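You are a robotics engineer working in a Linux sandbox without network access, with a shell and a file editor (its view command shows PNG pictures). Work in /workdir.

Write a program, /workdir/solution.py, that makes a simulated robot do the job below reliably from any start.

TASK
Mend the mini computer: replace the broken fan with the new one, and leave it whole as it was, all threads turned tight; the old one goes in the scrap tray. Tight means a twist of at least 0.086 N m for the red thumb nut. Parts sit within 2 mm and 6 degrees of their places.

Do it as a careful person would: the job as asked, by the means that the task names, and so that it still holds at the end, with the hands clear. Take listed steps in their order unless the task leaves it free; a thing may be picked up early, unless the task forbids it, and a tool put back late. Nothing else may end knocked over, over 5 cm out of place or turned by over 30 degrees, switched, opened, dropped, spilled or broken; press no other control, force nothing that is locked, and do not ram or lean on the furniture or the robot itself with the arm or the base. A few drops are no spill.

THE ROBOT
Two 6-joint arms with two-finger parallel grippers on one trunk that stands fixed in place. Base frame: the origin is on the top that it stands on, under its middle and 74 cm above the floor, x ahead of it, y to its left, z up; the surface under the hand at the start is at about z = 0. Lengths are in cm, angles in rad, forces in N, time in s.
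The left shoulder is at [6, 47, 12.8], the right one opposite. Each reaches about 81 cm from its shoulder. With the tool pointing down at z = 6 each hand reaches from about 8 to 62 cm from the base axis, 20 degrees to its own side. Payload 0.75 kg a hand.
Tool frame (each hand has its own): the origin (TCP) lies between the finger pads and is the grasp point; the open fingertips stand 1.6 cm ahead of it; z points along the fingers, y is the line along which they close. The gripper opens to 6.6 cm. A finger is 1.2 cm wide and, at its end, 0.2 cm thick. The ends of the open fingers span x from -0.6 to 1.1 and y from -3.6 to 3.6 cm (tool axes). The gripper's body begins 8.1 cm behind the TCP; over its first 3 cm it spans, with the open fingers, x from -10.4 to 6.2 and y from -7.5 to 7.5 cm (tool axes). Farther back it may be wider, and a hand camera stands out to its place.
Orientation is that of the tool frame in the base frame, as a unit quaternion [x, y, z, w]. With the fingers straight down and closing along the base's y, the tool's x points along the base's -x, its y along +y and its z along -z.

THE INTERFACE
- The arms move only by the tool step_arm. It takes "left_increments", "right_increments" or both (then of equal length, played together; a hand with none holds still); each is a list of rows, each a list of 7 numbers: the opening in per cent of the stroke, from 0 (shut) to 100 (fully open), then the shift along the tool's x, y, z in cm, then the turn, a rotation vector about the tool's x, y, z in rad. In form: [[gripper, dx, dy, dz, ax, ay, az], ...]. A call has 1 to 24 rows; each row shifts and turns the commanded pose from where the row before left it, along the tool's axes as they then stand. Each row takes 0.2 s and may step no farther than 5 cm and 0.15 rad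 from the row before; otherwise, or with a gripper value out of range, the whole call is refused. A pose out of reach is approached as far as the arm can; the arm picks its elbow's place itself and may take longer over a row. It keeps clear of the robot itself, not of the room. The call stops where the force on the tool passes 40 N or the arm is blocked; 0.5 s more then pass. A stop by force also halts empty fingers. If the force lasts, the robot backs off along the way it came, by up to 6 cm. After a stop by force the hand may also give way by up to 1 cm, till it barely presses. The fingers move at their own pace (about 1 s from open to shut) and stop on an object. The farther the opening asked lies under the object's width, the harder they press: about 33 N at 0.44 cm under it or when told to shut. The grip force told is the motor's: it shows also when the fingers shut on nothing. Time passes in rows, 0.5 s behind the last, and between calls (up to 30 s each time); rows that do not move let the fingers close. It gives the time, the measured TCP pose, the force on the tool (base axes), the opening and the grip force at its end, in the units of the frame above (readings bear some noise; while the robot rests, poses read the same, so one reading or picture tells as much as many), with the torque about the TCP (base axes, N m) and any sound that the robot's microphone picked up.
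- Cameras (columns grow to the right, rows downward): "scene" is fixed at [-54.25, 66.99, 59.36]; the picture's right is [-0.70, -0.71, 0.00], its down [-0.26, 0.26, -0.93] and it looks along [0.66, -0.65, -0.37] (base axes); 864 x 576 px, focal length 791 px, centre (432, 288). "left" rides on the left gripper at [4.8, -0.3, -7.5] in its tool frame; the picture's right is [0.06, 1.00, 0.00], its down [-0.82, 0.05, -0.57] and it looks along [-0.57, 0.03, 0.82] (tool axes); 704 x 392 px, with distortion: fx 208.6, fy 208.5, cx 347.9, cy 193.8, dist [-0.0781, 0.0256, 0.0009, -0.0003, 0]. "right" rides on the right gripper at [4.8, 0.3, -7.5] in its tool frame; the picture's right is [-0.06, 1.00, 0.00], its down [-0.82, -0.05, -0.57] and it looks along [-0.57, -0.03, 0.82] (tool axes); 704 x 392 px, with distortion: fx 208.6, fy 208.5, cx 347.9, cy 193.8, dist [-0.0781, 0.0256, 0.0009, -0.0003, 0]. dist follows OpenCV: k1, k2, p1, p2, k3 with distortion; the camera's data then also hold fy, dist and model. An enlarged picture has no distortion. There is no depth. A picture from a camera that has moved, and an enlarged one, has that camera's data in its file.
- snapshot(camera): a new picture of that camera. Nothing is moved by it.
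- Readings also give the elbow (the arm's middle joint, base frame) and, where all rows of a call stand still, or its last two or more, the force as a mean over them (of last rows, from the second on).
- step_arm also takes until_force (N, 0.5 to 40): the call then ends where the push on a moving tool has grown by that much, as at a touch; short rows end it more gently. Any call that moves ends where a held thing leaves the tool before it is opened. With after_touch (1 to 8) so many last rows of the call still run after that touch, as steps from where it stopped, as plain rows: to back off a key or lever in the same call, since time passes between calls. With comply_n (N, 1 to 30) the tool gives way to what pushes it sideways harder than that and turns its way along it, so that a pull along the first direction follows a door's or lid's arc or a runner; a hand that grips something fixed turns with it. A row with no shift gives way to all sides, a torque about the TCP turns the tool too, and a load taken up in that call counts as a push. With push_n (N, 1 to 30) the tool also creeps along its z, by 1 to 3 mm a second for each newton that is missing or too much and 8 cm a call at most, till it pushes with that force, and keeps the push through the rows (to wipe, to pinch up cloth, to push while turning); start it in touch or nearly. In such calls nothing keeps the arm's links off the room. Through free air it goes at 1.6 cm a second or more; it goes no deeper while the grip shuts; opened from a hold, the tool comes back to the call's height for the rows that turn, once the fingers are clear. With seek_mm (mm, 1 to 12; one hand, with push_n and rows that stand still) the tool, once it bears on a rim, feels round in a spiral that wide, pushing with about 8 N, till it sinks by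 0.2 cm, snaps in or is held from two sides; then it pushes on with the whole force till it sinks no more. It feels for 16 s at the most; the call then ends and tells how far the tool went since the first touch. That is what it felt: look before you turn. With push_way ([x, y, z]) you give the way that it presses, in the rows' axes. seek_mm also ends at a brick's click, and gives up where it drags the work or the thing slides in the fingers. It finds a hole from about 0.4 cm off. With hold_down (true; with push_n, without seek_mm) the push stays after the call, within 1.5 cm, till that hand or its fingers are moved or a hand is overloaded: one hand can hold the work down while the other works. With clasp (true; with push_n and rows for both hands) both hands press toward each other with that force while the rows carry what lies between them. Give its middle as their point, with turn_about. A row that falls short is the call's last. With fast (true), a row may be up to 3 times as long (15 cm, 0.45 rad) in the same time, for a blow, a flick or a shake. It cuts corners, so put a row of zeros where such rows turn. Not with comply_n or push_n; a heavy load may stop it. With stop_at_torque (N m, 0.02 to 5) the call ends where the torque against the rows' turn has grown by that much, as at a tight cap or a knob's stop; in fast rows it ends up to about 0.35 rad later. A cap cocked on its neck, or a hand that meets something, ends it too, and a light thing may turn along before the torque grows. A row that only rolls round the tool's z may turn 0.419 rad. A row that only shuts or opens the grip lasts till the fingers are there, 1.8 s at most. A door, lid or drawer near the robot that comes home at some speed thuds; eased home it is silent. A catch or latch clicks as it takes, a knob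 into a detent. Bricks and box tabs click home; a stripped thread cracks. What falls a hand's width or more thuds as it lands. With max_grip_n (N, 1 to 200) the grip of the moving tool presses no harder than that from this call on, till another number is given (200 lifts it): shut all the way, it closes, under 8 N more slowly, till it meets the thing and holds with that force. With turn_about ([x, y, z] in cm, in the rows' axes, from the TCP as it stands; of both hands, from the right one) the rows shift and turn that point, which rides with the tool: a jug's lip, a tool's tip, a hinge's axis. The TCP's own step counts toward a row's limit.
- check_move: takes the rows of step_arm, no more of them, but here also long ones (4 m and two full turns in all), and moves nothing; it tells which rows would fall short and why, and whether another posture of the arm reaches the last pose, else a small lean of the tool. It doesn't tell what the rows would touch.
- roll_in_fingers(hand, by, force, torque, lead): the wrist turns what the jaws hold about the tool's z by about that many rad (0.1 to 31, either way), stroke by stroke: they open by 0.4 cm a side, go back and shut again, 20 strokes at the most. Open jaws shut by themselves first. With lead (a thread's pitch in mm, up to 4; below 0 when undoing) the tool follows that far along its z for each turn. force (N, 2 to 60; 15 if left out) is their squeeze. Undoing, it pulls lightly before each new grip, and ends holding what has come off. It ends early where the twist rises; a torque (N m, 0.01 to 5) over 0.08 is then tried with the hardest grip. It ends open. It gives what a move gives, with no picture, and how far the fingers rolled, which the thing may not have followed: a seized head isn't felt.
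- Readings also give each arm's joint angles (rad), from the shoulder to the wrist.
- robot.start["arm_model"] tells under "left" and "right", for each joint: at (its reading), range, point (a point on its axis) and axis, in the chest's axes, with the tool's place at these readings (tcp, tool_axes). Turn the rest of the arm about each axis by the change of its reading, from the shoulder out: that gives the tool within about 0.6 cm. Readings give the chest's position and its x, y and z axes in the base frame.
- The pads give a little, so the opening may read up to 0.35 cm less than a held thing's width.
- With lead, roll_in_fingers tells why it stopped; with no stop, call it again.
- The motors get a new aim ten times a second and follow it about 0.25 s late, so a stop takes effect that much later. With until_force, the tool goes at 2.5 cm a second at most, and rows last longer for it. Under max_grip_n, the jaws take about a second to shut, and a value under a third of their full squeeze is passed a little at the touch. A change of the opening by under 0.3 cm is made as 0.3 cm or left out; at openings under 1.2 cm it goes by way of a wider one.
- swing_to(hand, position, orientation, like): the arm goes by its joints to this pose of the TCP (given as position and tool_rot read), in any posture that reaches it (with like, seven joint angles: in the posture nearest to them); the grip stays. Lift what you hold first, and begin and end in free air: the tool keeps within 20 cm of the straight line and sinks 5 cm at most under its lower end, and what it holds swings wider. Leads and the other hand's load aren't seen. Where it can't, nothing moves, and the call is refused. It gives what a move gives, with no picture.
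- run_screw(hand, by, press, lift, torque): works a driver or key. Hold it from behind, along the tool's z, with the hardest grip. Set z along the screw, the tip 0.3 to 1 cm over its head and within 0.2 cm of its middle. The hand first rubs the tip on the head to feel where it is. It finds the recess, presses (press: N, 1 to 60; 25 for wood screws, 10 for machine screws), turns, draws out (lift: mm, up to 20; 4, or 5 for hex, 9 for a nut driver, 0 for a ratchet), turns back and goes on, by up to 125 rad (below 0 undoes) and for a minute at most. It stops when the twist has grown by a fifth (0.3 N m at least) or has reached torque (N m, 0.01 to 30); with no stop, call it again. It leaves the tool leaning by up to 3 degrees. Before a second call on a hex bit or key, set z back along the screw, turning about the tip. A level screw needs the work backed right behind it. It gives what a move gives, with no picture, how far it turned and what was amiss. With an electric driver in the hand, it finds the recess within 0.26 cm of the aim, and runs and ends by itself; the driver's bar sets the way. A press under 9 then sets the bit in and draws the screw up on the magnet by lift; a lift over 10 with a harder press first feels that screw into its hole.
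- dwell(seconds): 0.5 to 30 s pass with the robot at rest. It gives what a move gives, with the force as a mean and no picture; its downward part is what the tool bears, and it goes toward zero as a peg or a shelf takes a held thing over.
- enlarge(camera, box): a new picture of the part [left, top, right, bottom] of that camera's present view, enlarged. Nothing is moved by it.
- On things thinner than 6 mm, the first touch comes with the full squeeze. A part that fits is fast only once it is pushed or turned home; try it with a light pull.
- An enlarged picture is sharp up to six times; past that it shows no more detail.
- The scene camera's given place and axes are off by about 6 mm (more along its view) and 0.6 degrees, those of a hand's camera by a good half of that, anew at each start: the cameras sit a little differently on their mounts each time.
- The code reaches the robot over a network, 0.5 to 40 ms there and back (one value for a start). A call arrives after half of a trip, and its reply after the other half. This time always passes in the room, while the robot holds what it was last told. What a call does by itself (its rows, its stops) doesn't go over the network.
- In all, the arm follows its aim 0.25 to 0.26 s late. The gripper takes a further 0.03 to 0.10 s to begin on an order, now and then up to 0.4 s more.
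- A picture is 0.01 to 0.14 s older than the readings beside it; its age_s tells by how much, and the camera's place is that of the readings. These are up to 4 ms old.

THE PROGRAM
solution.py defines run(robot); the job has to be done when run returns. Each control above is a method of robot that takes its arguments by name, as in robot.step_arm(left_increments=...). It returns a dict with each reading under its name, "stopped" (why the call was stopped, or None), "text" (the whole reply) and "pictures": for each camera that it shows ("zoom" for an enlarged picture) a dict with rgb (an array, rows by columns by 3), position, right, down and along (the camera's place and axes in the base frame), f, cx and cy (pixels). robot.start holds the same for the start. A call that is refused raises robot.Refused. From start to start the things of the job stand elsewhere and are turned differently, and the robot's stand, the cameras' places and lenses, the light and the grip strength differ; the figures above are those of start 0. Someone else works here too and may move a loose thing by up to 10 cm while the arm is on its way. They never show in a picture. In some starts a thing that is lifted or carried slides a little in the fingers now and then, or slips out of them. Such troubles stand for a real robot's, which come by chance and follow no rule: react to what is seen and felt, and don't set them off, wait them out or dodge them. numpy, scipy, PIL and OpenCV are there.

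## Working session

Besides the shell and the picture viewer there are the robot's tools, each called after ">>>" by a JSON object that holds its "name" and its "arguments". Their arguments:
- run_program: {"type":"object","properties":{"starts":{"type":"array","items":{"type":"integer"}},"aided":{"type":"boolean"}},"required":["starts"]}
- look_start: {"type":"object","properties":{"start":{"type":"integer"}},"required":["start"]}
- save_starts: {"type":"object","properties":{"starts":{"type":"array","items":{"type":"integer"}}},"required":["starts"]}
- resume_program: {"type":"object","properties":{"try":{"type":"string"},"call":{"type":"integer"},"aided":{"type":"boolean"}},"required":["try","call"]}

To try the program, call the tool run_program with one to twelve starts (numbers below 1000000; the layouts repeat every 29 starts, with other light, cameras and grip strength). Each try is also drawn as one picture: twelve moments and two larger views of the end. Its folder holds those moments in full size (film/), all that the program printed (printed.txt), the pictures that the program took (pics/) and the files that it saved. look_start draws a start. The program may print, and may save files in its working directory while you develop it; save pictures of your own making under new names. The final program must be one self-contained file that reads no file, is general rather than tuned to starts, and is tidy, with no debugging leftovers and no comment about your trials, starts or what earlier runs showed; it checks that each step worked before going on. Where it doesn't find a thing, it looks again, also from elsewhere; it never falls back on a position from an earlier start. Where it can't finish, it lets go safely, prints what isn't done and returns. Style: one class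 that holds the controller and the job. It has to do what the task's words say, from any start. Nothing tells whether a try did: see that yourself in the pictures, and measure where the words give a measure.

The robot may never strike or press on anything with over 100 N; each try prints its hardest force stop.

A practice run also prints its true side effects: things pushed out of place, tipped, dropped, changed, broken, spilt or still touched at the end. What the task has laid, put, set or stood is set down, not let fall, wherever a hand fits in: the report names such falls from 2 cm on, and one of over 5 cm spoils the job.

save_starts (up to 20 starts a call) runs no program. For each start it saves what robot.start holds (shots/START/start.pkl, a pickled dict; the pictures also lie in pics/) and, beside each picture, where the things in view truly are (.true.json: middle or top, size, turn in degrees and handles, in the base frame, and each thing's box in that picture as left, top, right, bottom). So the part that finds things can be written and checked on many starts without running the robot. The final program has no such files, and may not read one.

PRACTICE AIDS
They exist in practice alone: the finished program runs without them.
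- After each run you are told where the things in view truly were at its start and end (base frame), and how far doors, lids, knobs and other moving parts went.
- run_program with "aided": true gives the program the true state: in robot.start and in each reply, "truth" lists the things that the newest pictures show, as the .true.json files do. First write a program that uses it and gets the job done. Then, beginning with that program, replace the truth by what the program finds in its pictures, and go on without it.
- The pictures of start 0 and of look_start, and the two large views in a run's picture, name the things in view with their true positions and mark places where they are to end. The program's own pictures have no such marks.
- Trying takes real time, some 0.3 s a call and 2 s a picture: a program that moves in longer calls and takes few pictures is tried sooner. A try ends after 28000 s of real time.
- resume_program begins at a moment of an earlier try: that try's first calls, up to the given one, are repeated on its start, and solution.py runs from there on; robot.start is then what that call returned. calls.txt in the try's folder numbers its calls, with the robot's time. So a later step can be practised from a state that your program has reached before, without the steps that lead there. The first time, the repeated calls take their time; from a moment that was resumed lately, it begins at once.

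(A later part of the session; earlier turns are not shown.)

```bash
cd /workdir && wc dev/geo.py dev/things.py dev/ctl.py dev/see.py dev/job.py dev/harness.py && cat dev/geo.py dev/things.py
```

```text
  426  2760 18567 dev/geo.py
  137   981  7113 dev/things.py
  280  1994 15715 dev/ctl.py
  336  2497 20944 dev/see.py
  545  3145 28481 dev/job.py
   50   178  2530 dev/harness.py
 1774 11555 93350 total
"""Replace the fan of the mini computer.

Lengths are in cm, angles in rad.  A pose is a 4 x 4 matrix.  A thing's own frame has its origin
in the middle of its underside.
"""
from contextlib import suppress
from itertools import product, takewhile
from types import SimpleNamespace

import cv2
import numpy as np
from scipy.optimize import least_squares
from scipy.spatial.transform import Rotation


# ---------------------------------------------------------------- poses

def pose(shift=(0, 0, 0), turn=(0, 0, 0)):
    """Pose from a position and a rotation vector."""
    T = np.eye(4)
    T[:3, :3] = Rotation.from_rotvec(turn).as_matrix()
    T[:3, 3] = shift
    return T


def level(x, y, z, yaw=0.0):
    return pose((x, y, z), (0, 0, yaw))


def inv(T):
    out = np.eye(4)
    out[:3, :3] = T[:3, :3].T
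    out[:3, 3] = -T[:3, :3].T @ T[:3, 3]
    return out


def apply(T, points):
    return np.asarray(points, float) @ T[:3, :3].T + T[:3, 3]


def turn_of(T):
    return Rotation.from_matrix(T[:3, :3]).as_rotvec()


def yaw_of(T):
    return np.arctan2(T[1, 0], T[0, 0])


def tilt_of(T):
    return np.arccos(np.clip(T[2, 2], -1, 1))


def twist(T):
    """Position and rotation vector of a pose, as six numbers."""
    return np.r_[T[:3, 3], turn_of(T)]


def nudge(T, step):
    return T @ pose(step[:3], step[3:])


def wrap(angle, period=2 * np.pi):
    return (angle + period / 2) % period - period / 2


def flat(T, z=0.0):
    """The level pose at that height which lies nearest to T."""
    return level(T[0, 3], T[1, 3], z, yaw_of(T))


def righted(T, height):
    """The level pose that shares with T the point at that height on its axis."""
    return level(*apply(T, (0, 0, height)), yaw_of(T)) @ level(0, 0, -height)


def facing(T, yaw, period):
    """Of the poses that look the same as T, the one whose yaw is nearest to that one."""
    off = yaw_of(T) - yaw
    return T @ level(0, 0, 0, wrap(off, period) - off) if period else T


DOWN = pose(turn=(0, np.pi, 0))       # fingers down, camera looking along +x


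# ---------------------------------------------------------------- kinematics

JOINTS = [0, 1, 3, 4, 5, 6]           # the readings that belong to real joints
STIFFNESS = np.array([43, 265, 227, 78, 37, 10.4])     # of the joints, N m per rad
SHOULDER_SPARE = 11.0                 # what the shoulder's motor gives beyond the arm's weight, N m


def forward(arm, q):
    """Tool pose and Jacobian at the joint angles q."""
    R, t, axes, points = np.eye(3), np.zeros(3), [], []
    turns = Rotation.from_rotvec(arm.axes * (q - arm.zero)[:, None]).as_matrix()
    for axis, point, turn in zip(arm.axes, arm.points, turns):
        axes.append(R @ axis)
        points.append(R @ point + t)
        t = t + R @ (point - turn @ point)
        R = R @ turn
    T = np.eye(4)
    T[:3, :3], T[:3, 3] = R, t
    T = T @ arm.tool
    return T, np.vstack([np.cross(axes, T[:3, 3] - np.array(points)).T, np.transpose(axes)])


def inverse(arm, goal, q):
    """Joint angles near q that give the tool pose, or None."""
    q = np.array(q, float)
    for _ in range(60):
        T, jacobian = forward(arm, q)
        miss = np.r_[goal[:3, 3] - T[:3, 3], turn_of(goal @ inv(T))]
        if np.abs(miss).max() < 1e-6:
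            return q
        step = np.linalg.lstsq(jacobian, miss, rcond=None)[0]
        q += step * min(1.0, 0.3 / np.abs(step).max())
    return None


def give(arm, q, point):
    """How far the joints, and a point on the tool, give way to one newton that pushes it upward."""
    T, jacobian = forward(arm, q)
    lever = jacobian[2] + np.cross(jacobian[3:].T, point - T[:3, 3])[:, 2]
    turns = lever / 100 / STIFFNESS
    return turns, lever @ turns


# ---------------------------------------------------------------- outlines and solids
# An outline is an array of edge points: position, tangent and the normal of the face that must
# be turned to the camera for the point to show.

UP = (0, 0, 1)


def line(a, b, n, face=UP):
    a, b = np.array(a, float), np.array(b, float)
    along = (np.arange(n) + 0.5) / n
    return np.c_[a + np.outer(along, b - a), np.tile(np.r_[(b - a) / np.linalg.norm(b - a), face], (n, 1))]


def ring(x, y, z, radius, n, side=0):
    """A level circle; side is 1 for the foot of an outer wall and -1 for that of an inner wall."""
    a = (np.arange(n) + 0.5) / n * 2 * np.pi
    c, s, o = np.cos(a), np.sin(a), np.zeros(n)
    return np.c_[x + radius * c, y + radius * s, o + z, -s, c, o, side * c, side * s, o + (side == 0)]


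def rectangle(half_x, half_y, z, corner, n):
    return np.vstack([side for s in (1, -1) for side in (
        line((s * half_x, corner - half_y, z), (s * half_x, half_y - corner, z), n),
        line((corner - half_x, s * half_y, z), (half_x - corner, s * half_y, z), n))])


def moved(T, outline):
    R = T[:3, :3].T
    return np.c_[apply(T, outline[:, :3]), outline[:, 3:6] @ R, outline[:, 6:] @ R]


def fourfold(*outlines):
    return np.vstack([moved(level(0, 0, 0, k * np.pi / 2), o) for k in range(4) for o in outlines])


def block(half_x, half_y, low, high):
    return np.array([(x, y, z) for x in (-half_x, half_x) for y in (-half_y, half_y) for z in (low, high)])


def drum(x, y, radius, low, high):
    return np.vstack([ring(x, y, z, radius, 16)[:, :3] for z in (low, high)])


def room(points, blocks):
    """Each point's distance from the nearest of the blocks, given as (pose, corner points); negative inside."""
    gaps = []
    for frame, solid in blocks:
        local = apply(inv(frame), points)
        beyond = np.maximum(solid.min(0) - local, local - solid.max(0))
        gaps.append(np.linalg.norm(np.maximum(beyond, 0), axis=-1) + np.minimum(beyond.max(-1), 0))
    return np.min(gaps, 0)


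# ---------------------------------------------------------------- the hand

TIP = 1.6                             # fingertips ahead of the TCP
TIP_NEAR, TIP_FAR, TIP_THICK = 0.871, -0.132, 0.155
PAD = (TIP_NEAR + TIP_FAR) / 2        # the pads' middle, along the tool's x
PITCHES = (-0.87, 0.65)               # how far the hand can lean over the table: on its camera, on its bracket


def finger_outline(width):
    parts = []
    for s in (1, -1):
        near, far = np.array([TIP_NEAR, s * width / 2, TIP]), np.array([TIP_FAR, s * width / 2, TIP])
        back = near + (0, s * TIP_THICK, 0)
        up_back, up_far = np.array([0.182, s * 0.509, -1]), np.array([-0.349, s * 0.098, -1])
        face = (1, 0, -1)
        parts += [line(0.9 * near + 0.1 * far, 0.1 * near + 0.9 * far, 20, face),
                  line(back + 0.08 * up_back, back + 0.9 * up_back, 20, face),
                  line(far + 0.1 * up_far, far + 2.0 * up_far, 20, face)]
    return np.vstack(parts)


def finger_solids(width):
    """Corner points of convex solids that cover what the fingers hide from the hand camera."""
    solids = []
    for s in (1, -1):
        y = width / 2
        tip = [(TIP_NEAR, y, TIP), (TIP_FAR, y, TIP), (TIP_NEAR, y + TIP_THICK, TIP),
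               (1.8, y + 2.7, -3.4), (-2.6, y + 0.6, -5.4), (1.9, y + 0.5, -4.0)]
        root = [(2.85, y + 0.5, -4.2), (2.85, y + 3.6, -4.2), (-2.6, y + 0.6, -5.4),
                (2.0, y + 6.0, -6.0), (2.0, y + 0.5, -7.0)]
        solids += [np.array(tip) * (1, s, 1), np.array(root) * (1, s, 1)]
    return solids


def hand_solids(opening):
    """Blocks that cover the hand: the fingers in slices, their rail, the camera, a bracket, the wrist."""
    spans = [(max(TIP_FAR - 0.35 * back, -2.6), min(TIP_NEAR + 0.18 * back, 2.6),
              min(opening / 2 + TIP_THICK + 0.51 * back, 7.5), TIP - back, TIP - back + 0.5)
             for back in np.arange(0.5, 10.1, 0.5)]
    spans += [(-2.6, 2.6, 7.5, -11.1, -7.7), (2.6, 6.2, 1.3, -9.5, -6.8),
              (-11.3, -2.6, 2.2, -13.5, -9.3), (-3.8, 3.8, 3.8, -22.0, -11.1)]
    return [block((near - far) / 2, half, low, high) + ((near + far) / 2, 0, 0)
            for far, near, half, low, high in spans]


def hand_points(opening):
    """Points spread through the hand, at most 1.5 cm apart."""
    grids = [np.meshgrid(*(np.linspace(low, high, int((high - low) / 1.5) + 2)
                           for low, high in zip(solid.min(0), solid.max(0)))) for solid in hand_solids(opening)]
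    return np.vstack([np.reshape(grid, (3, -1)).T for grid in grids])


def pressing(point, bearing, roll, back):
    """Pose of the tool that leans on a point along a bearing (back = 0) or is on its way there (up to 1)."""
    return (level(0, 0, 8 * back) @ level(*point, bearing) @ pose(turn=(0, -1.08 - 0.17 * back, 0))
            @ DOWN @ level(0, 0, 0, roll) @ pose((-TIP_NEAR, 0, -TIP - 9 * back)))


# ---------------------------------------------------------------- pictures

def project(pic, points):
    """Pixels of points that are given in the camera's frame."""
    u = points[..., :2] / np.maximum(points[..., 2:], 0.05)
    if pic.get('dist') is not None:
        k1, k2, p1, p2, k3 = pic['dist']
        x, y = u[..., 0], u[..., 1]
        r2 = np.minimum(x * x + y * y, 6.0)
        s = 1 + r2 * (k1 + r2 * (k2 + r2 * k3))
        u = np.stack([x * s + 2 * p1 * x * y + p2 * (r2 + 2 * x * x),
                      y * s + 2 * p2 * x * y + p1 * (r2 + 2 * y * y)], -1)
    return u * (pic['f'], pic.get('fy', pic['f'])) + (pic['cx'] - 0.5, pic['cy'] - 0.5)


def view_of(pic, camera, solids=()):
    """A picture made ready for edge finding; solids (camera frame) hide what lies behind them."""
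    rgb = np.asarray(pic['rgb'])
    view = SimpleNamespace(pic=pic, camera=camera, rgb=rgb, free=np.ones(rgb.shape[:2], np.uint8))
    view.smooth = cv2.GaussianBlur(np.sqrt(rgb.astype(np.float32) * 255 + 255), (0, 0), 0.8)
    view.free[:3] = view.free[-3:] = view.free[:, :3] = view.free[:, -3:] = 0
    return hiding(view, solids)


def hiding(view, solids):
    """The same view with more solids (camera frame) masked out."""
    free = view.free.copy()
    for solid in solids:
        hull = cv2.convexHull(np.clip(project(view.pic, solid), -20000, 20000).round().astype(np.int32))
        cv2.fillConvexPoly(free, hull, 0)
        cv2.polylines(free, [hull], True, 0, 7)
    return SimpleNamespace(**{**vars(view), 'free': free})


def showing(view, outline, T):
    """The points of an outline that the view shows, with the thing at T in the camera's frame."""
    seen = moved(T, outline)
    u = project(view.pic, seen[:, :3]).round().astype(int)
    h, w = view.free.shape
    ok = (seen[:, 2] > 1) & (u >= 0).all(1) & (u[:, 0] < w) & (u[:, 1] < h)
    ok &= (seen[:, :3] * seen[:, 6:]).sum(1) < -0.06 * np.linalg.norm(seen[:, :3], axis=1)
    ok[ok] = view.free[u[ok, 1], u[ok, 0]] > 0
    return outline[ok]


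def nearest_edges(view, outline, T, reach):
    """Search across each outline point for a picture edge: its pixel, the normal, and if found."""
    u = project(view.pic, apply(T, outline[:, :3]))
    along = project(view.pic, apply(T, outline[:, :3] + 0.01 * outline[:, 3:6])) - u
    along /= np.linalg.norm(along, axis=1, keepdims=True) + 1e-12
    normal = np.c_[along[:, 1], -along[:, 0]]
    steps = np.arange(-reach - 1, reach + 1.01, 0.5)
    grid = (u[:, None, None] + steps[None, :, None, None] * normal[:, None, None]
            + np.array([-1.5, 0, 1.5])[None, None, :, None] * along[:, None, None])
    grid = grid.astype(np.float32).reshape(len(u), -1, 2)
    strip = cv2.remap(view.smooth, grid[..., 0], grid[..., 1], cv2.INTER_LINEAR, borderMode=cv2.BORDER_REPLICATE)
    strip = strip.reshape(len(u), len(steps), 3, 3).mean(2)
    slope = np.linalg.norm(strip[:, 2:] - strip[:, :-2], axis=2)
    steps, inner = steps[1:-1], slope[:, 1:-1]
    peaks = (inner >= slope[:, 2:]) & (inner > slope[:, :-2]) & (inner > 2.0)
    merit = peaks * np.sqrt(inner) * np.exp(-0.5 * (steps[1:-1] / (0.7 * reach)) ** 2)
    k, i = merit.argmax(1) + 1, np.arange(len(u))
    a, b, c = slope[i, k - 1], slope[i, k], slope[i, k + 1]
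    offset = steps[k] + 0.25 * np.clip((a - c) / np.minimum(a - 2 * b + c, -1e-9), -1, 1)
    return u + offset[:, None] * normal, normal, merit.max(1) > 0


def fit(view, outline, start, spread, reaches=(6, 4, 3, 2, 2)):
    """Fit a thing's pose (camera frame) to the picture's edges.

    spread tells how far the pose may lie from start, along and about the thing's own axes.
    Gives the pose and the share of the visible outline that lies on edges.
    """
    T, prior = start, np.diag(1 / np.square(spread))
    for reach in reaches:
        seen = showing(view, outline, T)
        if len(seen) < 12:
            return T, 0.0
        points = seen[:, :3]
        edge, normal, found = nearest_edges(view, seen, T, reach)
        for _ in range(3):
            u = project(view.pic, apply(T, points))
            miss = ((edge - u) * normal).sum(1)
            slopes = np.stack([((project(view.pic, apply(nudge(T, d), points)) - u) * normal).sum(1)
                               for d in np.eye(6) * 1e-4], 1) * 1e4
            weight = found / (1 + (miss / (0.25 * reach)) ** 2) / (0.5 * reach) ** 2
            T = nudge(T, np.linalg.solve(slopes.T @ (slopes * weight[:, None]) + prior,
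                                         slopes.T @ (weight * miss) - prior @ twist(inv(start) @ T)))
    return T, float(np.mean(found & (np.abs(miss) < 0.8)))


def from_above(view, frame, half, cell):
    """The picture laid out on a square of the xy plane of frame, and which cells it shows."""
    g = np.arange(-half, half + cell / 2, cell)
    x, y = np.meshgrid(g, g)
    points = apply(inv(view.camera) @ frame, np.stack([x, y, 0 * x], -1))
    u = project(view.pic, points).astype(np.float32)
    blur = 0.4 * cell * view.pic['f'] / max(np.median(points[..., 2]), 5.0)
    smooth = cv2.GaussianBlur(view.smooth, (0, 0), blur) if blur > 0.8 else view.smooth
    shown = cv2.remap(view.free, u[..., 0], u[..., 1], cv2.INTER_NEAREST) * (points[..., 2] > 1)
    return cv2.remap(smooth, u[..., 0], u[..., 1], cv2.INTER_LINEAR, borderMode=cv2.BORDER_REPLICATE), shown


def tinted(image, hue):
    """Which pixels of a smoothed picture are strongly coloured in that hue (degrees)."""
    hsv = cv2.cvtColor(np.square(image / 256), cv2.COLOR_RGB2HSV)
    return (np.abs(wrap(hsv[..., 0] - hue, 360)) < 18) & (hsv[..., 1] > 0.4)


def matches(view, model, frame, reach, yaws, cell, count, apart):
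    """Places on the plane of frame where the model's top edges lie on picture edges, as (pose, score)."""
    outline = model.parts[0][0]
    top = outline[(outline[:, 2] > model.height - 0.2) & (outline[:, 8] > 0.5)]
    size = int(np.ceil(np.hypot(top[:, 0], top[:, 1]).max() / cell)) + 1
    steps = int(np.ceil(reach / cell))
    image, shown = from_above(view, frame @ level(0, 0, model.height), (size + steps) * cell, cell)
    gx, gy = (cv2.Sobel(image, cv2.CV_32F, *d, scale=1 / 8) for d in ((1, 0), (0, 1)))
    gain = shown / ((gx * gx + gy * gy).sum(2) + 9.0)
    field = np.dstack([(gx * gx - gy * gy).sum(2) * gain, 2 * (gx * gy).sum(2) * gain]).astype(np.float32)
    field = cv2.GaussianBlur(field, (0, 0), 0.7)
    scores = []
    for yaw in yaws:
        turned = moved(level(0, 0, 0, yaw), top)
        col, row = (turned[:, :2] / cell + size).round().astype(int).T
        tx, ty = turned[:, 3], turned[:, 4]
        stencil = np.zeros((2 * size + 1, 2 * size + 1, 2), np.float32)
        np.add.at(stencil, (row, col), np.c_[ty * ty - tx * tx, -2 * tx * ty] / len(top))
        scores.append(cv2.matchTemplate(field, stencil, cv2.TM_CCORR))
    best, which = np.max(scores, 0), np.argmax(scores, 0)
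    if model.hue is not None:
        share = cv2.blur((tinted(image, model.hue) * shown).astype(np.float32), (int(1.5 * size),) * 2)
        best *= np.minimum(share[size:-size, size:-size] / 0.15, 1)
    found = []
    for _ in range(count):
        row, col = np.unravel_index(best.argmax(), best.shape)
        if best[row, col] < 0.1:
            break
        place = level((col - steps) * cell, (row - steps) * cell, 0, yaws[which[row, col]])
        found.append((frame @ place, best[row, col]))
        cv2.circle(best, (int(col), int(row)), int(apart / cell), 0, -1)
    return found


def best_of(fits, enough=1.0):
    """The best of some (pose, share of edges), or the first whose share is more than enough."""
    best = (None, 0.0)
    for found in fits:
        if found[1] > best[1]:
            best = found
        if best[1] > enough:
            break
    return best


def track(view, model, T, spread, reaches=(8, 5, 3, 2, 2), parts=None):
    """Fit a model, or only its first parts, starting from the pose T (camera frame)."""
    middle = level(0, 0, model.height)
    outline = np.vstack([showing(hiding(view, [apply(T, s) for s in solids]), part, T)
                         for part, solids in model.parts[:parts]])
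    T, share = fit(view, moved(inv(middle), outline), T @ middle, spread, reaches)
    return T @ inv(middle), share


def locate(view, model, guess, reach, doubt):
    """Search a view for a model near a guess (base frame); doubt is that of the camera's tilt.

    Gives the best pose (camera frame) and its share of edges.
    """
    spread = (0.5, 0.5, 0.2 + 15 * doubt, doubt, doubt, 0.1)
    yaws = np.arange(-2, 3) * 0.06 if model.period else [0.0]
    rises = sorted(np.arange(-4, 5) * 0.45, key=abs)[:1 + 2 * int(1 + 45 * doubt)]
    rough = (track(view, model, inv(view.camera) @ place, spread, (8, 6, 4, 3, 2), 1) for rise in rises
             for place, _ in matches(view, model, guess @ level(0, 0, rise), reach, yaws, model.cell, 2, 0.6))
    return best_of((track(view, model, T, spread) for T, share in rough if share > 0.4), 0.8)


def leaning_fits(view, plate, point, reach):
    """Fits of a plate that may lean any way at any height near a point of the table, the likeliest first."""
    planes = (pose((*point, height), (tilt * np.cos(way), tilt * np.sin(way), 0)) @ level(0, 0, -plate.height)
              for height, tilt in product(np.arange(1, 10, 2), np.arange(0, 1.3, 0.25))
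              for way in np.linspace(0, 2 * np.pi, int(1 + 20 * np.sin(tilt)), endpoint=False))
    found = [match for plane in planes if apply(inv(plane) @ view.camera, (0, 0, 0))[2] > 8
             for match in matches(view, plate, plane, reach, np.arange(12) * np.pi / 24, 0.15, 2, 1.5)]
    for place, _ in sorted(found, key=lambda match: -match[1])[:150]:
        T = inv(view.camera) @ place
        for reaches in ((12, 9, 6, 4), (6, 4, 3, 2, 2)):
            T, share = track(view, plate, T, (0.5, 0.5, 1.5, 0.3, 0.3, 0.2), reaches)
        yield view.camera @ T, share


# ---------------------------------------------------------------- the things
# A model has parts, each an outline with the solids that can hide it; the first part is the one
# searched for, on a grid of that cell size.  period is the turn after which it looks the same.

HALF = 2.5                            # half the side of the fans, the filter and the guard
STUDS = np.array([(-2.0, -2.0, 0.0), (2.0, 2.0, 0.0)])
CASE_TOP, SINK_TOP, STUD_TOP = 3.97, 5.2, 8.8
NUT_RADIUS, NUT_HEIGHT = 0.8, 1.1
THREAD = 0.42                         # how far a nut rises before it is free
TIGHT = 0.086                         # the least twist of a tight nut, N m
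TRAY_FLOOR = 0.4
CASE_WEIGHT = 11.0
LIGHT, HARDEST = 15, 200              # limits of the grip; the hardest limits nothing


def plate_outline(height, opening):
    return np.vstack([fourfold(line((HALF, -2.1, height), (HALF, 2.1, height), 30), ring(2, 2, height, 0.22, 16)),
                      ring(0, 0, height, opening, 100)])


def side_outline(face, height, half, *edges):
    """The outline of a thing that lies on its side: both its faces and the edges between them."""
    return np.vstack([moved(level(0, 0, half, turn), edge) for turn in (0, np.pi)
                      for edge in (moved(pose((-height / 2, 0, 0), (0, np.pi / 2, 0)), face), *edges)])


CASE = rectangle(7.975, 6.47, CASE_TOP, 0.5, 55)
CASE_SOLID, STACK_SOLID = block(8, 6.5, 0, CASE_TOP), block(2.7, 2.7, 0, STUD_TOP)
STUD_SOLIDS = [block(NUT_RADIUS, NUT_RADIUS, 0, STUD_TOP) + stud for stud in STUDS]
SINK = np.vstack([moved(level(x, 0, 0), edge) for x in np.linspace(-2.53, 2.53, 15) for s in (1, -1) for edge in (
    line((s * 0.083, -1.5, SINK_TOP), (s * 0.083, 1.5, SINK_TOP), 4),
    line((-0.05, s * 2.6, SINK_TOP), (0.05, s * 2.6, SINK_TOP), 2, (0, -s, 0)),
    line((-0.18, s * 2.59, 4.28), (0.18, s * 2.59, 4.28), 2, (0, s, 0)))])
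GUARD = np.vstack([plate_outline(0.5, 2.18)] + [ring(0, 0, 0.33, r + s, n) for s in (-0.09, 0.09)
                                                for r, n in ((0.6, 16), (1.145, 28), (1.69, 40))])
FILTER = plate_outline(0.6, 2.285)
FAN_FRAME = plate_outline(1.5, 2.28)
FAN = np.vstack([FAN_FRAME, ring(0, 0, 1.47, 0.905, 48), ring(0, 0, 1.47, 0.2, 12)])
FAN_SIDE = side_outline(FAN_FRAME, 1.5, HALF, line((0.75, -2.1, HALF), (0.75, 2.1, HALF), 30),
                        line((-0.6, 2.45, 2.31), (0.6, 2.45, 2.31), 12))
STRUTS = fourfold(*(line((0.25, y, 1.5), (2.1, y, 1.5), 10) for y in (-0.12, 0.12)))
BLADES = np.vstack([moved(level(0, 0, 0, k * 2 * np.pi / 7), line((1.15, -0.17, 1.33), (2.0, 0.085, 1.33), 12))
                    for k in range(7)])
NUT = np.vstack([ring(0, 0, NUT_HEIGHT - 0.02, 0.78, 48), ring(0, 0, NUT_HEIGHT - 0.02, 0.225, 16),
                 ring(0, 0, 0.02, 0.78, 40, side=1)])
NUT_SIDE = side_outline(NUT, NUT_HEIGHT, NUT_RADIUS, line((-0.45, 0.78, 0), (0.45, 0.78, 0), 10))
TRAY = rectangle(5.45, 6.45, 2.75, 1.2, 40)
QUARTERS, TWELFTHS = np.arange(4) * np.pi / 2, np.arange(12) * np.pi / 6


def studs_above(height):
    return [drum(x, y, 0.22, min(height, STUD_TOP), STUD_TOP) for x, y, _ in STUDS]


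def new_thing(name, outline, solid, period, hue=None, cell=0.06, bite=0.0, yaws=QUARTERS, stud=None):
    """A thing is the model of itself upright: the fingers take it from those yaws, their tips bite below its
    top.  faces holds such a model for each way in which it rests, with that model's frame in its own.

    pose is where it lies loose, place where it sits in the computer's frame, and astray that it has to be
    looked for.  missed lists the tool poses that did not get hold of it.  A plate is taken to bind on one
    stud, till it shows otherwise.
    """
    upright = dict(parts=[(outline, [])], solid=solid, height=solid[:, 2].max(), frame=np.eye(4), period=period,
                   hue=hue, cell=cell, bite=bite, yaws=yaws)
    return SimpleNamespace(**upright, faces=[SimpleNamespace(**upright)], name=name, stud=stud, binding=STUDS[0],
                           pose=None, place=None, astray=False, missed=[])


def with_faces(thing, side, underside, **changes):
    """Let a thing rest on its sides as well, and upside down if that differs; the outlines are of those."""
    def add(frame, outline, **differences):
        solid = apply(inv(frame), thing.solid)
        differences.update(parts=[(outline, [])], solid=solid, height=solid[:, 2].max(), frame=frame)
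        thing.faces.append(SimpleNamespace(**{**vars(thing.faces[0]), **differences}))
    for yaw in thing.yaws:
        add(level(0, 0, thing.height / 2, yaw) @ pose((-thing.solid[:, 0].max(), 0, 0), (0, np.pi / 2, 0)), side,
            period=np.pi, yaws=QUARTERS, **changes)
    if underside is not None:
        add(level(0, 0, thing.height) @ DOWN, underside)
    return thing


def new_plate(name, outline, height, bite, hue=None):
    return new_thing(name, outline, block(HALF, HALF, 0, height), np.pi / 2, hue, bite=bite)


def new_fan(name, hue=None, underside=None):
    return with_faces(new_plate(name, FAN, 1.5, 1.1, hue), FAN_SIDE, underside, bite=2.2, hue=None)


def new_nut(stud):
    nut = new_thing('thumb nut', NUT, drum(0, 0, NUT_RADIUS, 0, NUT_HEIGHT), 0.0, 0, 0.05, 0.72, TWELFTHS, stud)
    return with_faces(nut, NUT_SIDE, NUT, bite=1.2)


def face_of(thing):
    """The face on which a loose thing rests, or nearly so."""
    return min(thing.faces, key=lambda face: tilt_of(thing.pose @ face.frame))


def grip_on(face, yaw, near=(0, 0, 0), pitch=0.0):
    """The tool's pose in the frame of a thing that it takes, with the pads toward the point near."""
    ahead = 0.8 * np.dot((np.cos(yaw), np.sin(yaw), 0), near)
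    tips = face.frame @ level(0, 0, face.height - face.bite, yaw) @ pose((ahead, 0, 0), (0, pitch, 0))
    return tips @ DOWN @ pose((-PAD, 0, -TIP))


def span(thing, hold):
    """The width between the fingers of a thing that has that pose in the tool's frame."""
    return np.ptp(thing.solid[:, np.abs(hold[1, :3]).argmax()]).round(1)


def askew(hold):
    """Whether a thing is held otherwise than square from its top."""
    return tilt_of(hold @ DOWN) > 0.2


def landing(thing, hold):
    """The most nearly upright way to put a held thing down, as far as the hand can be pitched over the table.
    Gives a cost, the thing's pose as it is let go and the pose into which it then tips, both on a spot."""
    ways = []
    for face in thing.faces:
        up, rest = (hold @ face.frame)[:3, 2], inv(face.frame)
        pitch = np.arctan2(up[0], -up[2])
        tip = np.clip(pitch, *PITCHES) - pitch
        topples = abs(up[1]) > 0.25 or abs(tip) > 0.8 * np.arctan2(face.solid[:, 0].max(), face.height / 2)
        tipped = pose(turn=tip * (rest @ inv(hold))[:3, 1]) @ rest
        ways.append((9 * topples + tilt_of(rest) + 0.5 * abs(tip) + 0.1 * abs(pitch),
                     level(0, 0, -apply(tipped, thing.solid)[:, 2].min()) @ tipped, rest))
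    return min(ways, key=lambda way: way[0])


def holes_of(thing):
    """Where the studs pass through a thing, in its own frame."""
    return STUDS if thing.stud is None else np.zeros((1, 3))
```

```bash
cd /workdir && cat dev/ctl.py
```

```text
MOUNTS = {'left': pose((4.8, -0.29, -7.43), np.radians((-28.07, -26.42, 83.60))),
          'right': pose((4.8, 0.29, -7.43), np.radians((-26.90, -28.50, 90.23)))}
MAST = [(np.eye(4), block(5, 5, 0, 6)), (np.eye(4), block(3, 3, 0, 60))]
DITHER = np.array([0.016, 0.026, -0.021, 0.031, 0.023, 0.039])     # beyond each joint's friction
REACH = 59.5                          # from shoulder to wrist, with the elbow still bent a little
WRIST = (0, 0, -20)                   # in the tool's frame
ROLL = 2.9                            # how far the wrist is rolled either way
FULL_OPEN = 6.6
CLEAR = 13.0                          # at this height the tool passes over everything with its load
GAUGED = 0.01                         # the doubt in a hand camera's tilt, once its arm has been gauged
LEANING = 0.1                         # from this tilt on, a thing is not taken to lie flat
HOLD_FORCE = 32.0                     # of the hand that holds the computer down
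HUNT = 0.08 * np.array([(0, 0), (0, 0), (-1, 0), (0, 1), (0, -1), (1, 0), (-1.3, 1.3), (-1.3, -1.3), (-2, 0)])


class Mender:
    """Works both arms.  The worker does all the work on the computer; the helper holds it down and
    carries what lies beyond the worker's reach.  A step that goes wrong raises RuntimeError."""

    def __init__(self, robot):
        self.robot = robot
        self.now = robot.start
        self.arms = [self.new_arm(hand) for hand in ('left', 'right')]
        self.worker, self.helper = self.arms
        self.scene = SimpleNamespace(hand='scene', doubt=0.02, held=None, turn=np.eye(4))
        self.pc, self.lost = None, False      # the computer's pose, and whether it has to be looked for
        self.fixtures = MAST + [(level(*arm.shoulder[:2], 0), block(7, 7, 0, 22)) for arm in self.arms]
        self.way_back = []            # the helper's aims on its way to pressing on the computer
        self.tray = new_thing('scrap tray', TRAY, block(5.5, 6.5, 0, 2.8), np.pi, hue=46, cell=0.12)
        self.old_fan = new_fan('broken fan')
        self.new_fan = new_fan('new fan', hue=18, underside=np.vstack([FAN_FRAME, STRUTS]))
        self.filter = new_plate('dust filter', FILTER, 0.6, 0.42, hue=215)
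        self.guard = new_plate('finger guard', GUARD, 0.5, 0.34)
        self.nuts = [new_nut(stud) for stud in STUDS]
        self.things = [self.old_fan, self.new_fan, self.filter, self.guard, *self.nuts, self.tray]
        for thing in (self.old_fan, self.filter, self.guard, *self.nuts):
            thing.place = self.seat(thing)

    def new_arm(self, hand):
        """An arm's model and state.  aim is the joint angles that the last command stands for, offset the
        error of their readings, hold the pose of the held thing in the hand, and pc the computer's pose
        as this arm has measured it."""
        model, chest = self.now['arm_model'][hand], np.array(self.now['chest position'])
        tool = pose(model['tcp'] + chest, Rotation.from_matrix(np.transpose(model['tool_axes'])).as_rotvec())
        axes, points = np.array(model['axis'])[JOINTS], np.array(model['point'])[JOINTS] + chest
        signs = np.r_[np.ones(5), -np.sign(axes[5] @ tool[:3, 2])]      # so that both wrists roll the same way
        axes[5], points[5] = -tool[:3, 2], tool[:3, 3]
        arm = SimpleNamespace(
            hand=hand, signs=signs, zero=signs * np.array(model['at'])[JOINTS], points=points,
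            axes=axes / np.linalg.norm(axes, axis=1, keepdims=True), tool=tool, shoulder=np.r_[points[0, :2], chest[2]],
            offset=np.zeros(6), mount=MOUNTS[hand], doubt=0.08, opening=FULL_OPEN,
            held=None, hold=None, parked=False, pc=None)
        arm.aim = self.joints(arm)
        return arm

    def other(self, arm):
        return self.helper if arm is self.worker else self.worker

    # ------------------------------------------------------------ readings
    def joints(self, arm):
        """Joint angles as read, taken from the pose reading, which is the finer one."""
        rough = arm.signs * np.array(self.now[arm.hand + '_joint angles'])[JOINTS]
        read = pose(self.now[arm.hand + '_position'], Rotation.from_quat(self.now[arm.hand + '_tool_rot']).as_rotvec())
        fine = inverse(arm, read, rough)
        return rough if fine is None else fine

    def tool(self, arm):
        return forward(arm, self.joints(arm) + arm.offset)[0]

    def width(self, arm):
        return self.now[arm.hand + '_gripper_width']

    def lift(self, arm):
        """The upward force on the tool."""
        return self.now.get(arm.hand + '_mean force', self.now[arm.hand + '_ft_force'])[2]

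    # ------------------------------------------------------------ motion
    def play(self, arm, path, **options):
        """Lead the aim through joint angles, one row each."""
        rows = []
        for q in path:
            step = twist(inv(forward(arm, arm.aim)[0]) @ forward(arm, q)[0])
            most = 0.41 if np.abs(step[:5]).max() < 1e-7 else 0.14
            pieces = int(max(np.linalg.norm(step[:3]) / 4.5, np.abs(q - arm.aim).max() / 0.41,
                             np.linalg.norm(step[3:]) / most)) + 1
            places = [forward(arm, arm.aim + (q - arm.aim) * k / pieces)[0] for k in range(pieces + 1)]
            rows += [[100 * arm.opening / FULL_OPEN, *twist(inv(a) @ b).round(6).tolist()]
                     for a, b in zip(places, places[1:])]
            arm.aim = np.array(q)
        for first in range(0, len(rows), 24):
            self.now = self.robot.step_arm(**{arm.hand + '_increments': rows[first:first + 24]}, **options)
            if self.now['stopped'] or 'out of reach' in self.now['text']:
                print('CUT', self.now['stopped'], [l for l in self.now['text'].split('\n') if 'out of reach' in l])  #D
                arm.aim = self.joints(arm)
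                raise RuntimeError(f"the {arm.hand} arm stopped: {self.now['stopped'] or 'out of reach'}")

    def glide(self, arm, end, rows, **options):
        """Lead the aim evenly to those joint angles and let the arm catch up."""
        self.play(arm, [arm.aim + (end - arm.aim) * min(1, (k + 1) / rows) for k in range(rows + 2)], **options)

    def aimed(self, arm):
        """The true pose of the tool that the aim stands for."""
        return forward(arm, arm.aim + arm.offset)[0]

    def aim_for(self, arm, goal, near=None):
        """The aim that brings the tool to a true pose."""
        q = inverse(arm, goal, (arm.aim if near is None else near) + arm.offset)
        if q is None:
            raise RuntimeError('a place is out of reach')
        return q - arm.offset

    def move(self, arm, goal, stride=2.5):
        """Go along a straight line to a true pose, rolling the way that the wrist's range allows."""
        start = self.aimed(arm)
        shift, turn = goal[:3, 3] - start[:3, 3], turn_of(inv(start) @ goal)
        n = int(max(np.linalg.norm(shift) / 2, np.linalg.norm(turn) / 0.3)) + 1
        knots = [arm.aim]
        for s in np.arange(1, n + 1) / n:
            knots.append(self.aim_for(arm, pose(shift * s) @ start @ pose(turn=turn * s), knots[-1]))
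        knots = np.array(knots)
        unwind = np.clip(wrap(knots[-1, 5]), -3.0, 3.0) - knots[-1, 5]
        knots[:, 5] += np.linspace(0, unwind, n + 1)
        rows = int(max(np.linalg.norm(shift) / stride, np.linalg.norm(turn + (0, 0, unwind)) / 0.13)) + 1
        at = np.arange(1, rows + 3) / rows * n
        self.play(arm, np.transpose([np.interp(at, np.arange(n + 1), k) for k in knots.T]))

    def swing(self, arm, q):
        """Go to an aim joint by joint, as is needed to bend the wrist over to its other side."""
        T = forward(arm, q)[0]
        self.now = self.robot.swing_to(hand=arm.hand, position=T[:3, 3].tolist(),
                                       like=np.insert(arm.signs * q, 2, 0).tolist(),
                                       orientation=Rotation.from_matrix(T[:3, :3]).as_quat().tolist())
        arm.aim = q
        if self.now['stopped'] or np.abs(self.joints(arm) - q).max() > 0.3:
            print('SWING', q, self.joints(arm), self.now['stopped'])  #D
            arm.aim = self.joints(arm)
            raise RuntimeError(f'the {arm.hand} arm did not swing round')

    def shake(self, arm, end, size=1.0, rows=21):
        """Take the aim to end under a dying dither, which leaves no joint held off by its friction."""
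        start = arm.aim
        self.play(arm, [start + (end - start) * min(1, (k + 1) / 6) + DITHER * size * (-1) ** k * (1 - k / rows)
                        for k in range(rows)] + [end] * 3)

    def settle(self, arm, goal, within=0.1, height=0.2):
        """Bring the tool to a true pose, that closely sideways and in height, or nearly so after many tries.
        What the joints fall short of the aim is taken into the aim, so that the next command makes up for it."""
        gaps = []
        for n in range(40):
            self.shake(arm, self.aim_for(arm, goal))
            arm.aim = arm.aim + (self.joints(arm) - arm.aim) * max(0.8 / (n + 1), 0.25)
            miss = twist(inv(goal) @ self.tool(arm))
            if max(np.linalg.norm(miss * (1, 1, 0, 2, 2, 2)) / within, abs(miss[2]) / height) < 1 + n / 20:
                print('  settle', n + 1, (miss * MM).round(1))  #D
                return
            gaps.append(np.linalg.norm(miss[:3]))
            if n > 2 and min(gaps[-4:]) > 0.6:
                break
        print('  settle failed', n + 1, (miss * MM).round(1))  #D
        raise RuntimeError(f'the {arm.hand} hand does not get to its place')

    def lowered(self, arm, depth):
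        """The aim lowered by the shoulder alone, which disturbs the tool's place sideways the least."""
        return arm.aim - depth / forward(arm, arm.aim)[1][2, 1] * np.eye(6)[1]

    def dip(self, arm, depth):
        self.glide(arm, self.lowered(arm, depth), int(abs(depth) / 0.15) + 1)

    def heave(self, arm, q, turns, pull):
        """Pull upward with that force from the aim q; turns is the joints' give.  What the shoulder cannot
        lift is jacked up with the elbow, stroke by stroke, while the shoulder's friction holds it."""
        short = max(pull - SHOULDER_SPARE / abs(turns[1] * STIFFNESS[1]), 0.0)
        end = q + turns * (pull - short + min(short, 5) * np.eye(6)[1])
        if short:
            stroke = np.clip(2 * short * turns, -0.025, 0.025) * np.eye(6)[2]
            self.play(arm, [end + side * stroke for side in (-1, -1, 1, 1) * 3])
        self.shake(arm, end, 0.5, 8)

    def relax(self, arm):
        """Stop pushing or pulling."""
        self.glide(arm, self.joints(arm), 3)

    def roll(self, arm, end, stride=0.4):
        self.glide(arm, np.r_[arm.aim[:5], end], int(abs(end - arm.aim[5]) / stride) + 1)

    def jaws(self, arm, opening, **options):
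        arm.opening = opening
        self.play(arm, [arm.aim] * 3, **options)

    # ------------------------------------------------------------ getting about
    def bearing(self, arm, T):
        """The direction in which a place lies from the arm's shoulder."""
        return np.arctan2(*(T[:3, 3] - arm.shoulder)[1::-1])

    def distance(self, arm, T):
        return np.hypot(*(T[:3, 3] - arm.shoulder)[:2])

    def excess(self, arm, goal):
        """By how much a pose lies too far out, as a level shift."""
        wrist = apply(goal, WRIST) - arm.shoulder
        return wrist * (1, 1, 0) * max(0.0, 1 - np.sqrt(max(REACH ** 2 - wrist[2] ** 2, 0)) / np.hypot(*wrist[:2]))

    def drawn_in(self, arm, goal):
        return pose(-self.excess(arm, goal)) @ goal

    def rise(self, arm, height):
        """Go straight up to that height at least, from where the joints really are."""
        arm.aim = np.clip(arm.aim, self.joints(arm) - DITHER / 2, self.joints(arm) + DITHER / 2)
        here = self.aimed(arm)
        if here[2, 3] < height - 0.3:
            self.move(arm, self.drawn_in(arm, level(0, 0, height - here[2, 3]) @ here), 1.0)

    def travel(self, arm, goal):
        """Go to a pose over the things on the table and round the mast, the other arm out of the way."""
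        self.park(self.other(arm))
        arm.parked = False
        self.cross(arm, goal)

    def cross(self, arm, goal):
        self.rise(arm, CLEAR)
        above = self.drawn_in(arm, level(0, 0, max(0.0, CLEAR - goal[2, 3])) @ goal)
        here = self.aimed(arm)
        way = above[:3, 3] - here[:3, 3]
        share = -here[:2, 3] @ way[:2] / (way[:2] @ way[:2] + 1e-9)
        nearest = here[:3, 3] + share * way
        if 0.1 < share < 0.9 and np.hypot(*nearest[:2]) < 15:
            nearest[:2] *= 16 / np.hypot(*nearest[:2])
            self.move(arm, self.drawn_in(arm, level(*nearest, self.bearing(arm, pose(nearest))) @ DOWN))
        self.move(arm, above)
        if goal[2, 3] < CLEAR:
            self.move(arm, self.drawn_in(arm, goal), 1.0)

    def park(self, arm):
        if not arm.parked:
            self.cross(arm, level(28, 0.85 * arm.shoulder[1], 28) @ DOWN)
            arm.parked = True

    def obstacles(self, solids, but=None):
        """Blocks that cover what stands on the table; those solids stand for the computer."""
        loose = [(thing.pose, thing.solid) for thing in self.things if thing.pose is not None and thing is not but]
        return [(self.pc, solid) for solid in solids] + self.fixtures + loose

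    def comfort(self, arm, goal):
        """How well a tool pose suits an arm: the less roll, lean and stretch it needs, the better, and
        the wrist must stay within its range and away from the shoulder."""
        stretch = np.linalg.norm(self.excess(arm, level(0, 0, 4) @ goal))
        cramp = max(19 - self.distance(arm, goal @ pose(WRIST)), 0)
        q = np.array([self.bearing(arm, goal) * arm.axes[0, 2], 0, 1.3, 0, 1.6, 0])
        q[5] = -yaw_of(inv(forward(arm, q)[0]) @ goal)
        q = inverse(arm, self.drawn_in(arm, level(0, 0, 4) @ goal), q)
        if q is None:
            return -20.0
        roll = abs(wrap(q[5]))
        return (-0.25 * roll - 9 * (roll > 2.75 or not 0.3 < q[4] < 2.0) - 3 * stretch - cramp
                - 2 * tilt_of(goal @ DOWN) ** 2)

    def ease(self, arm, goal, width, but=None):
        """How good a tool pose is, by its comfort and the room for the hand, open round a thing of that width."""
        hand = hand_points(min(width + 1.6, FULL_OPEN))
        points, computer = apply(goal, hand), [CASE_SOLID, block(2.7, 2.7, 0, self.stack_top()), *STUD_SOLIDS]
        gap = min(room(points, self.obstacles(computer, but)).min(), points[hand[:, 2] < -TIP, 2].min(), 2.5)
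        return gap + 3 * min(gap, 0) + self.comfort(arm, goal)

    def free_spot(self, shared):
        """A bare place on the robot's side of the table, which both arms reach if it is to be shared."""
        def over(values, limit):
            return np.maximum(values - limit, 0)
        spots = np.array([(x, y, 1.0) for x in np.arange(0, 24, 0.5) for y in np.arange(-40, 40, 0.5)])
        near, far, mast, case = (np.hypot(*(spots - point)[:, :2].T) for point in (
            self.worker.shoulder, self.helper.shoulder, 0, self.pc[:3, 3]))
        stretch = np.maximum(near, far) if shared else near
        gap = room(spots, self.obstacles([CASE_SOLID]))
        cost = (3 * over(5.5, gap) + 0.7 * over(8.5, gap) + 0.5 * over(16, mast) + 0.03 * case
                + 1.2 * over(25, np.minimum(near, far)) + 0.5 * over(spots[:, 0], 19)
                + 0.1 * over(stretch, 40) + over(stretch, 54) + 9 * over(stretch, 56.4))
        if not shared:
            cost += 0.5 * over(self.distance(self.helper, self.pc) + 5, far) + 2 * over(spots[:, 0], 19)
        return level(*spots[cost.argmin(), :2], 0)
```

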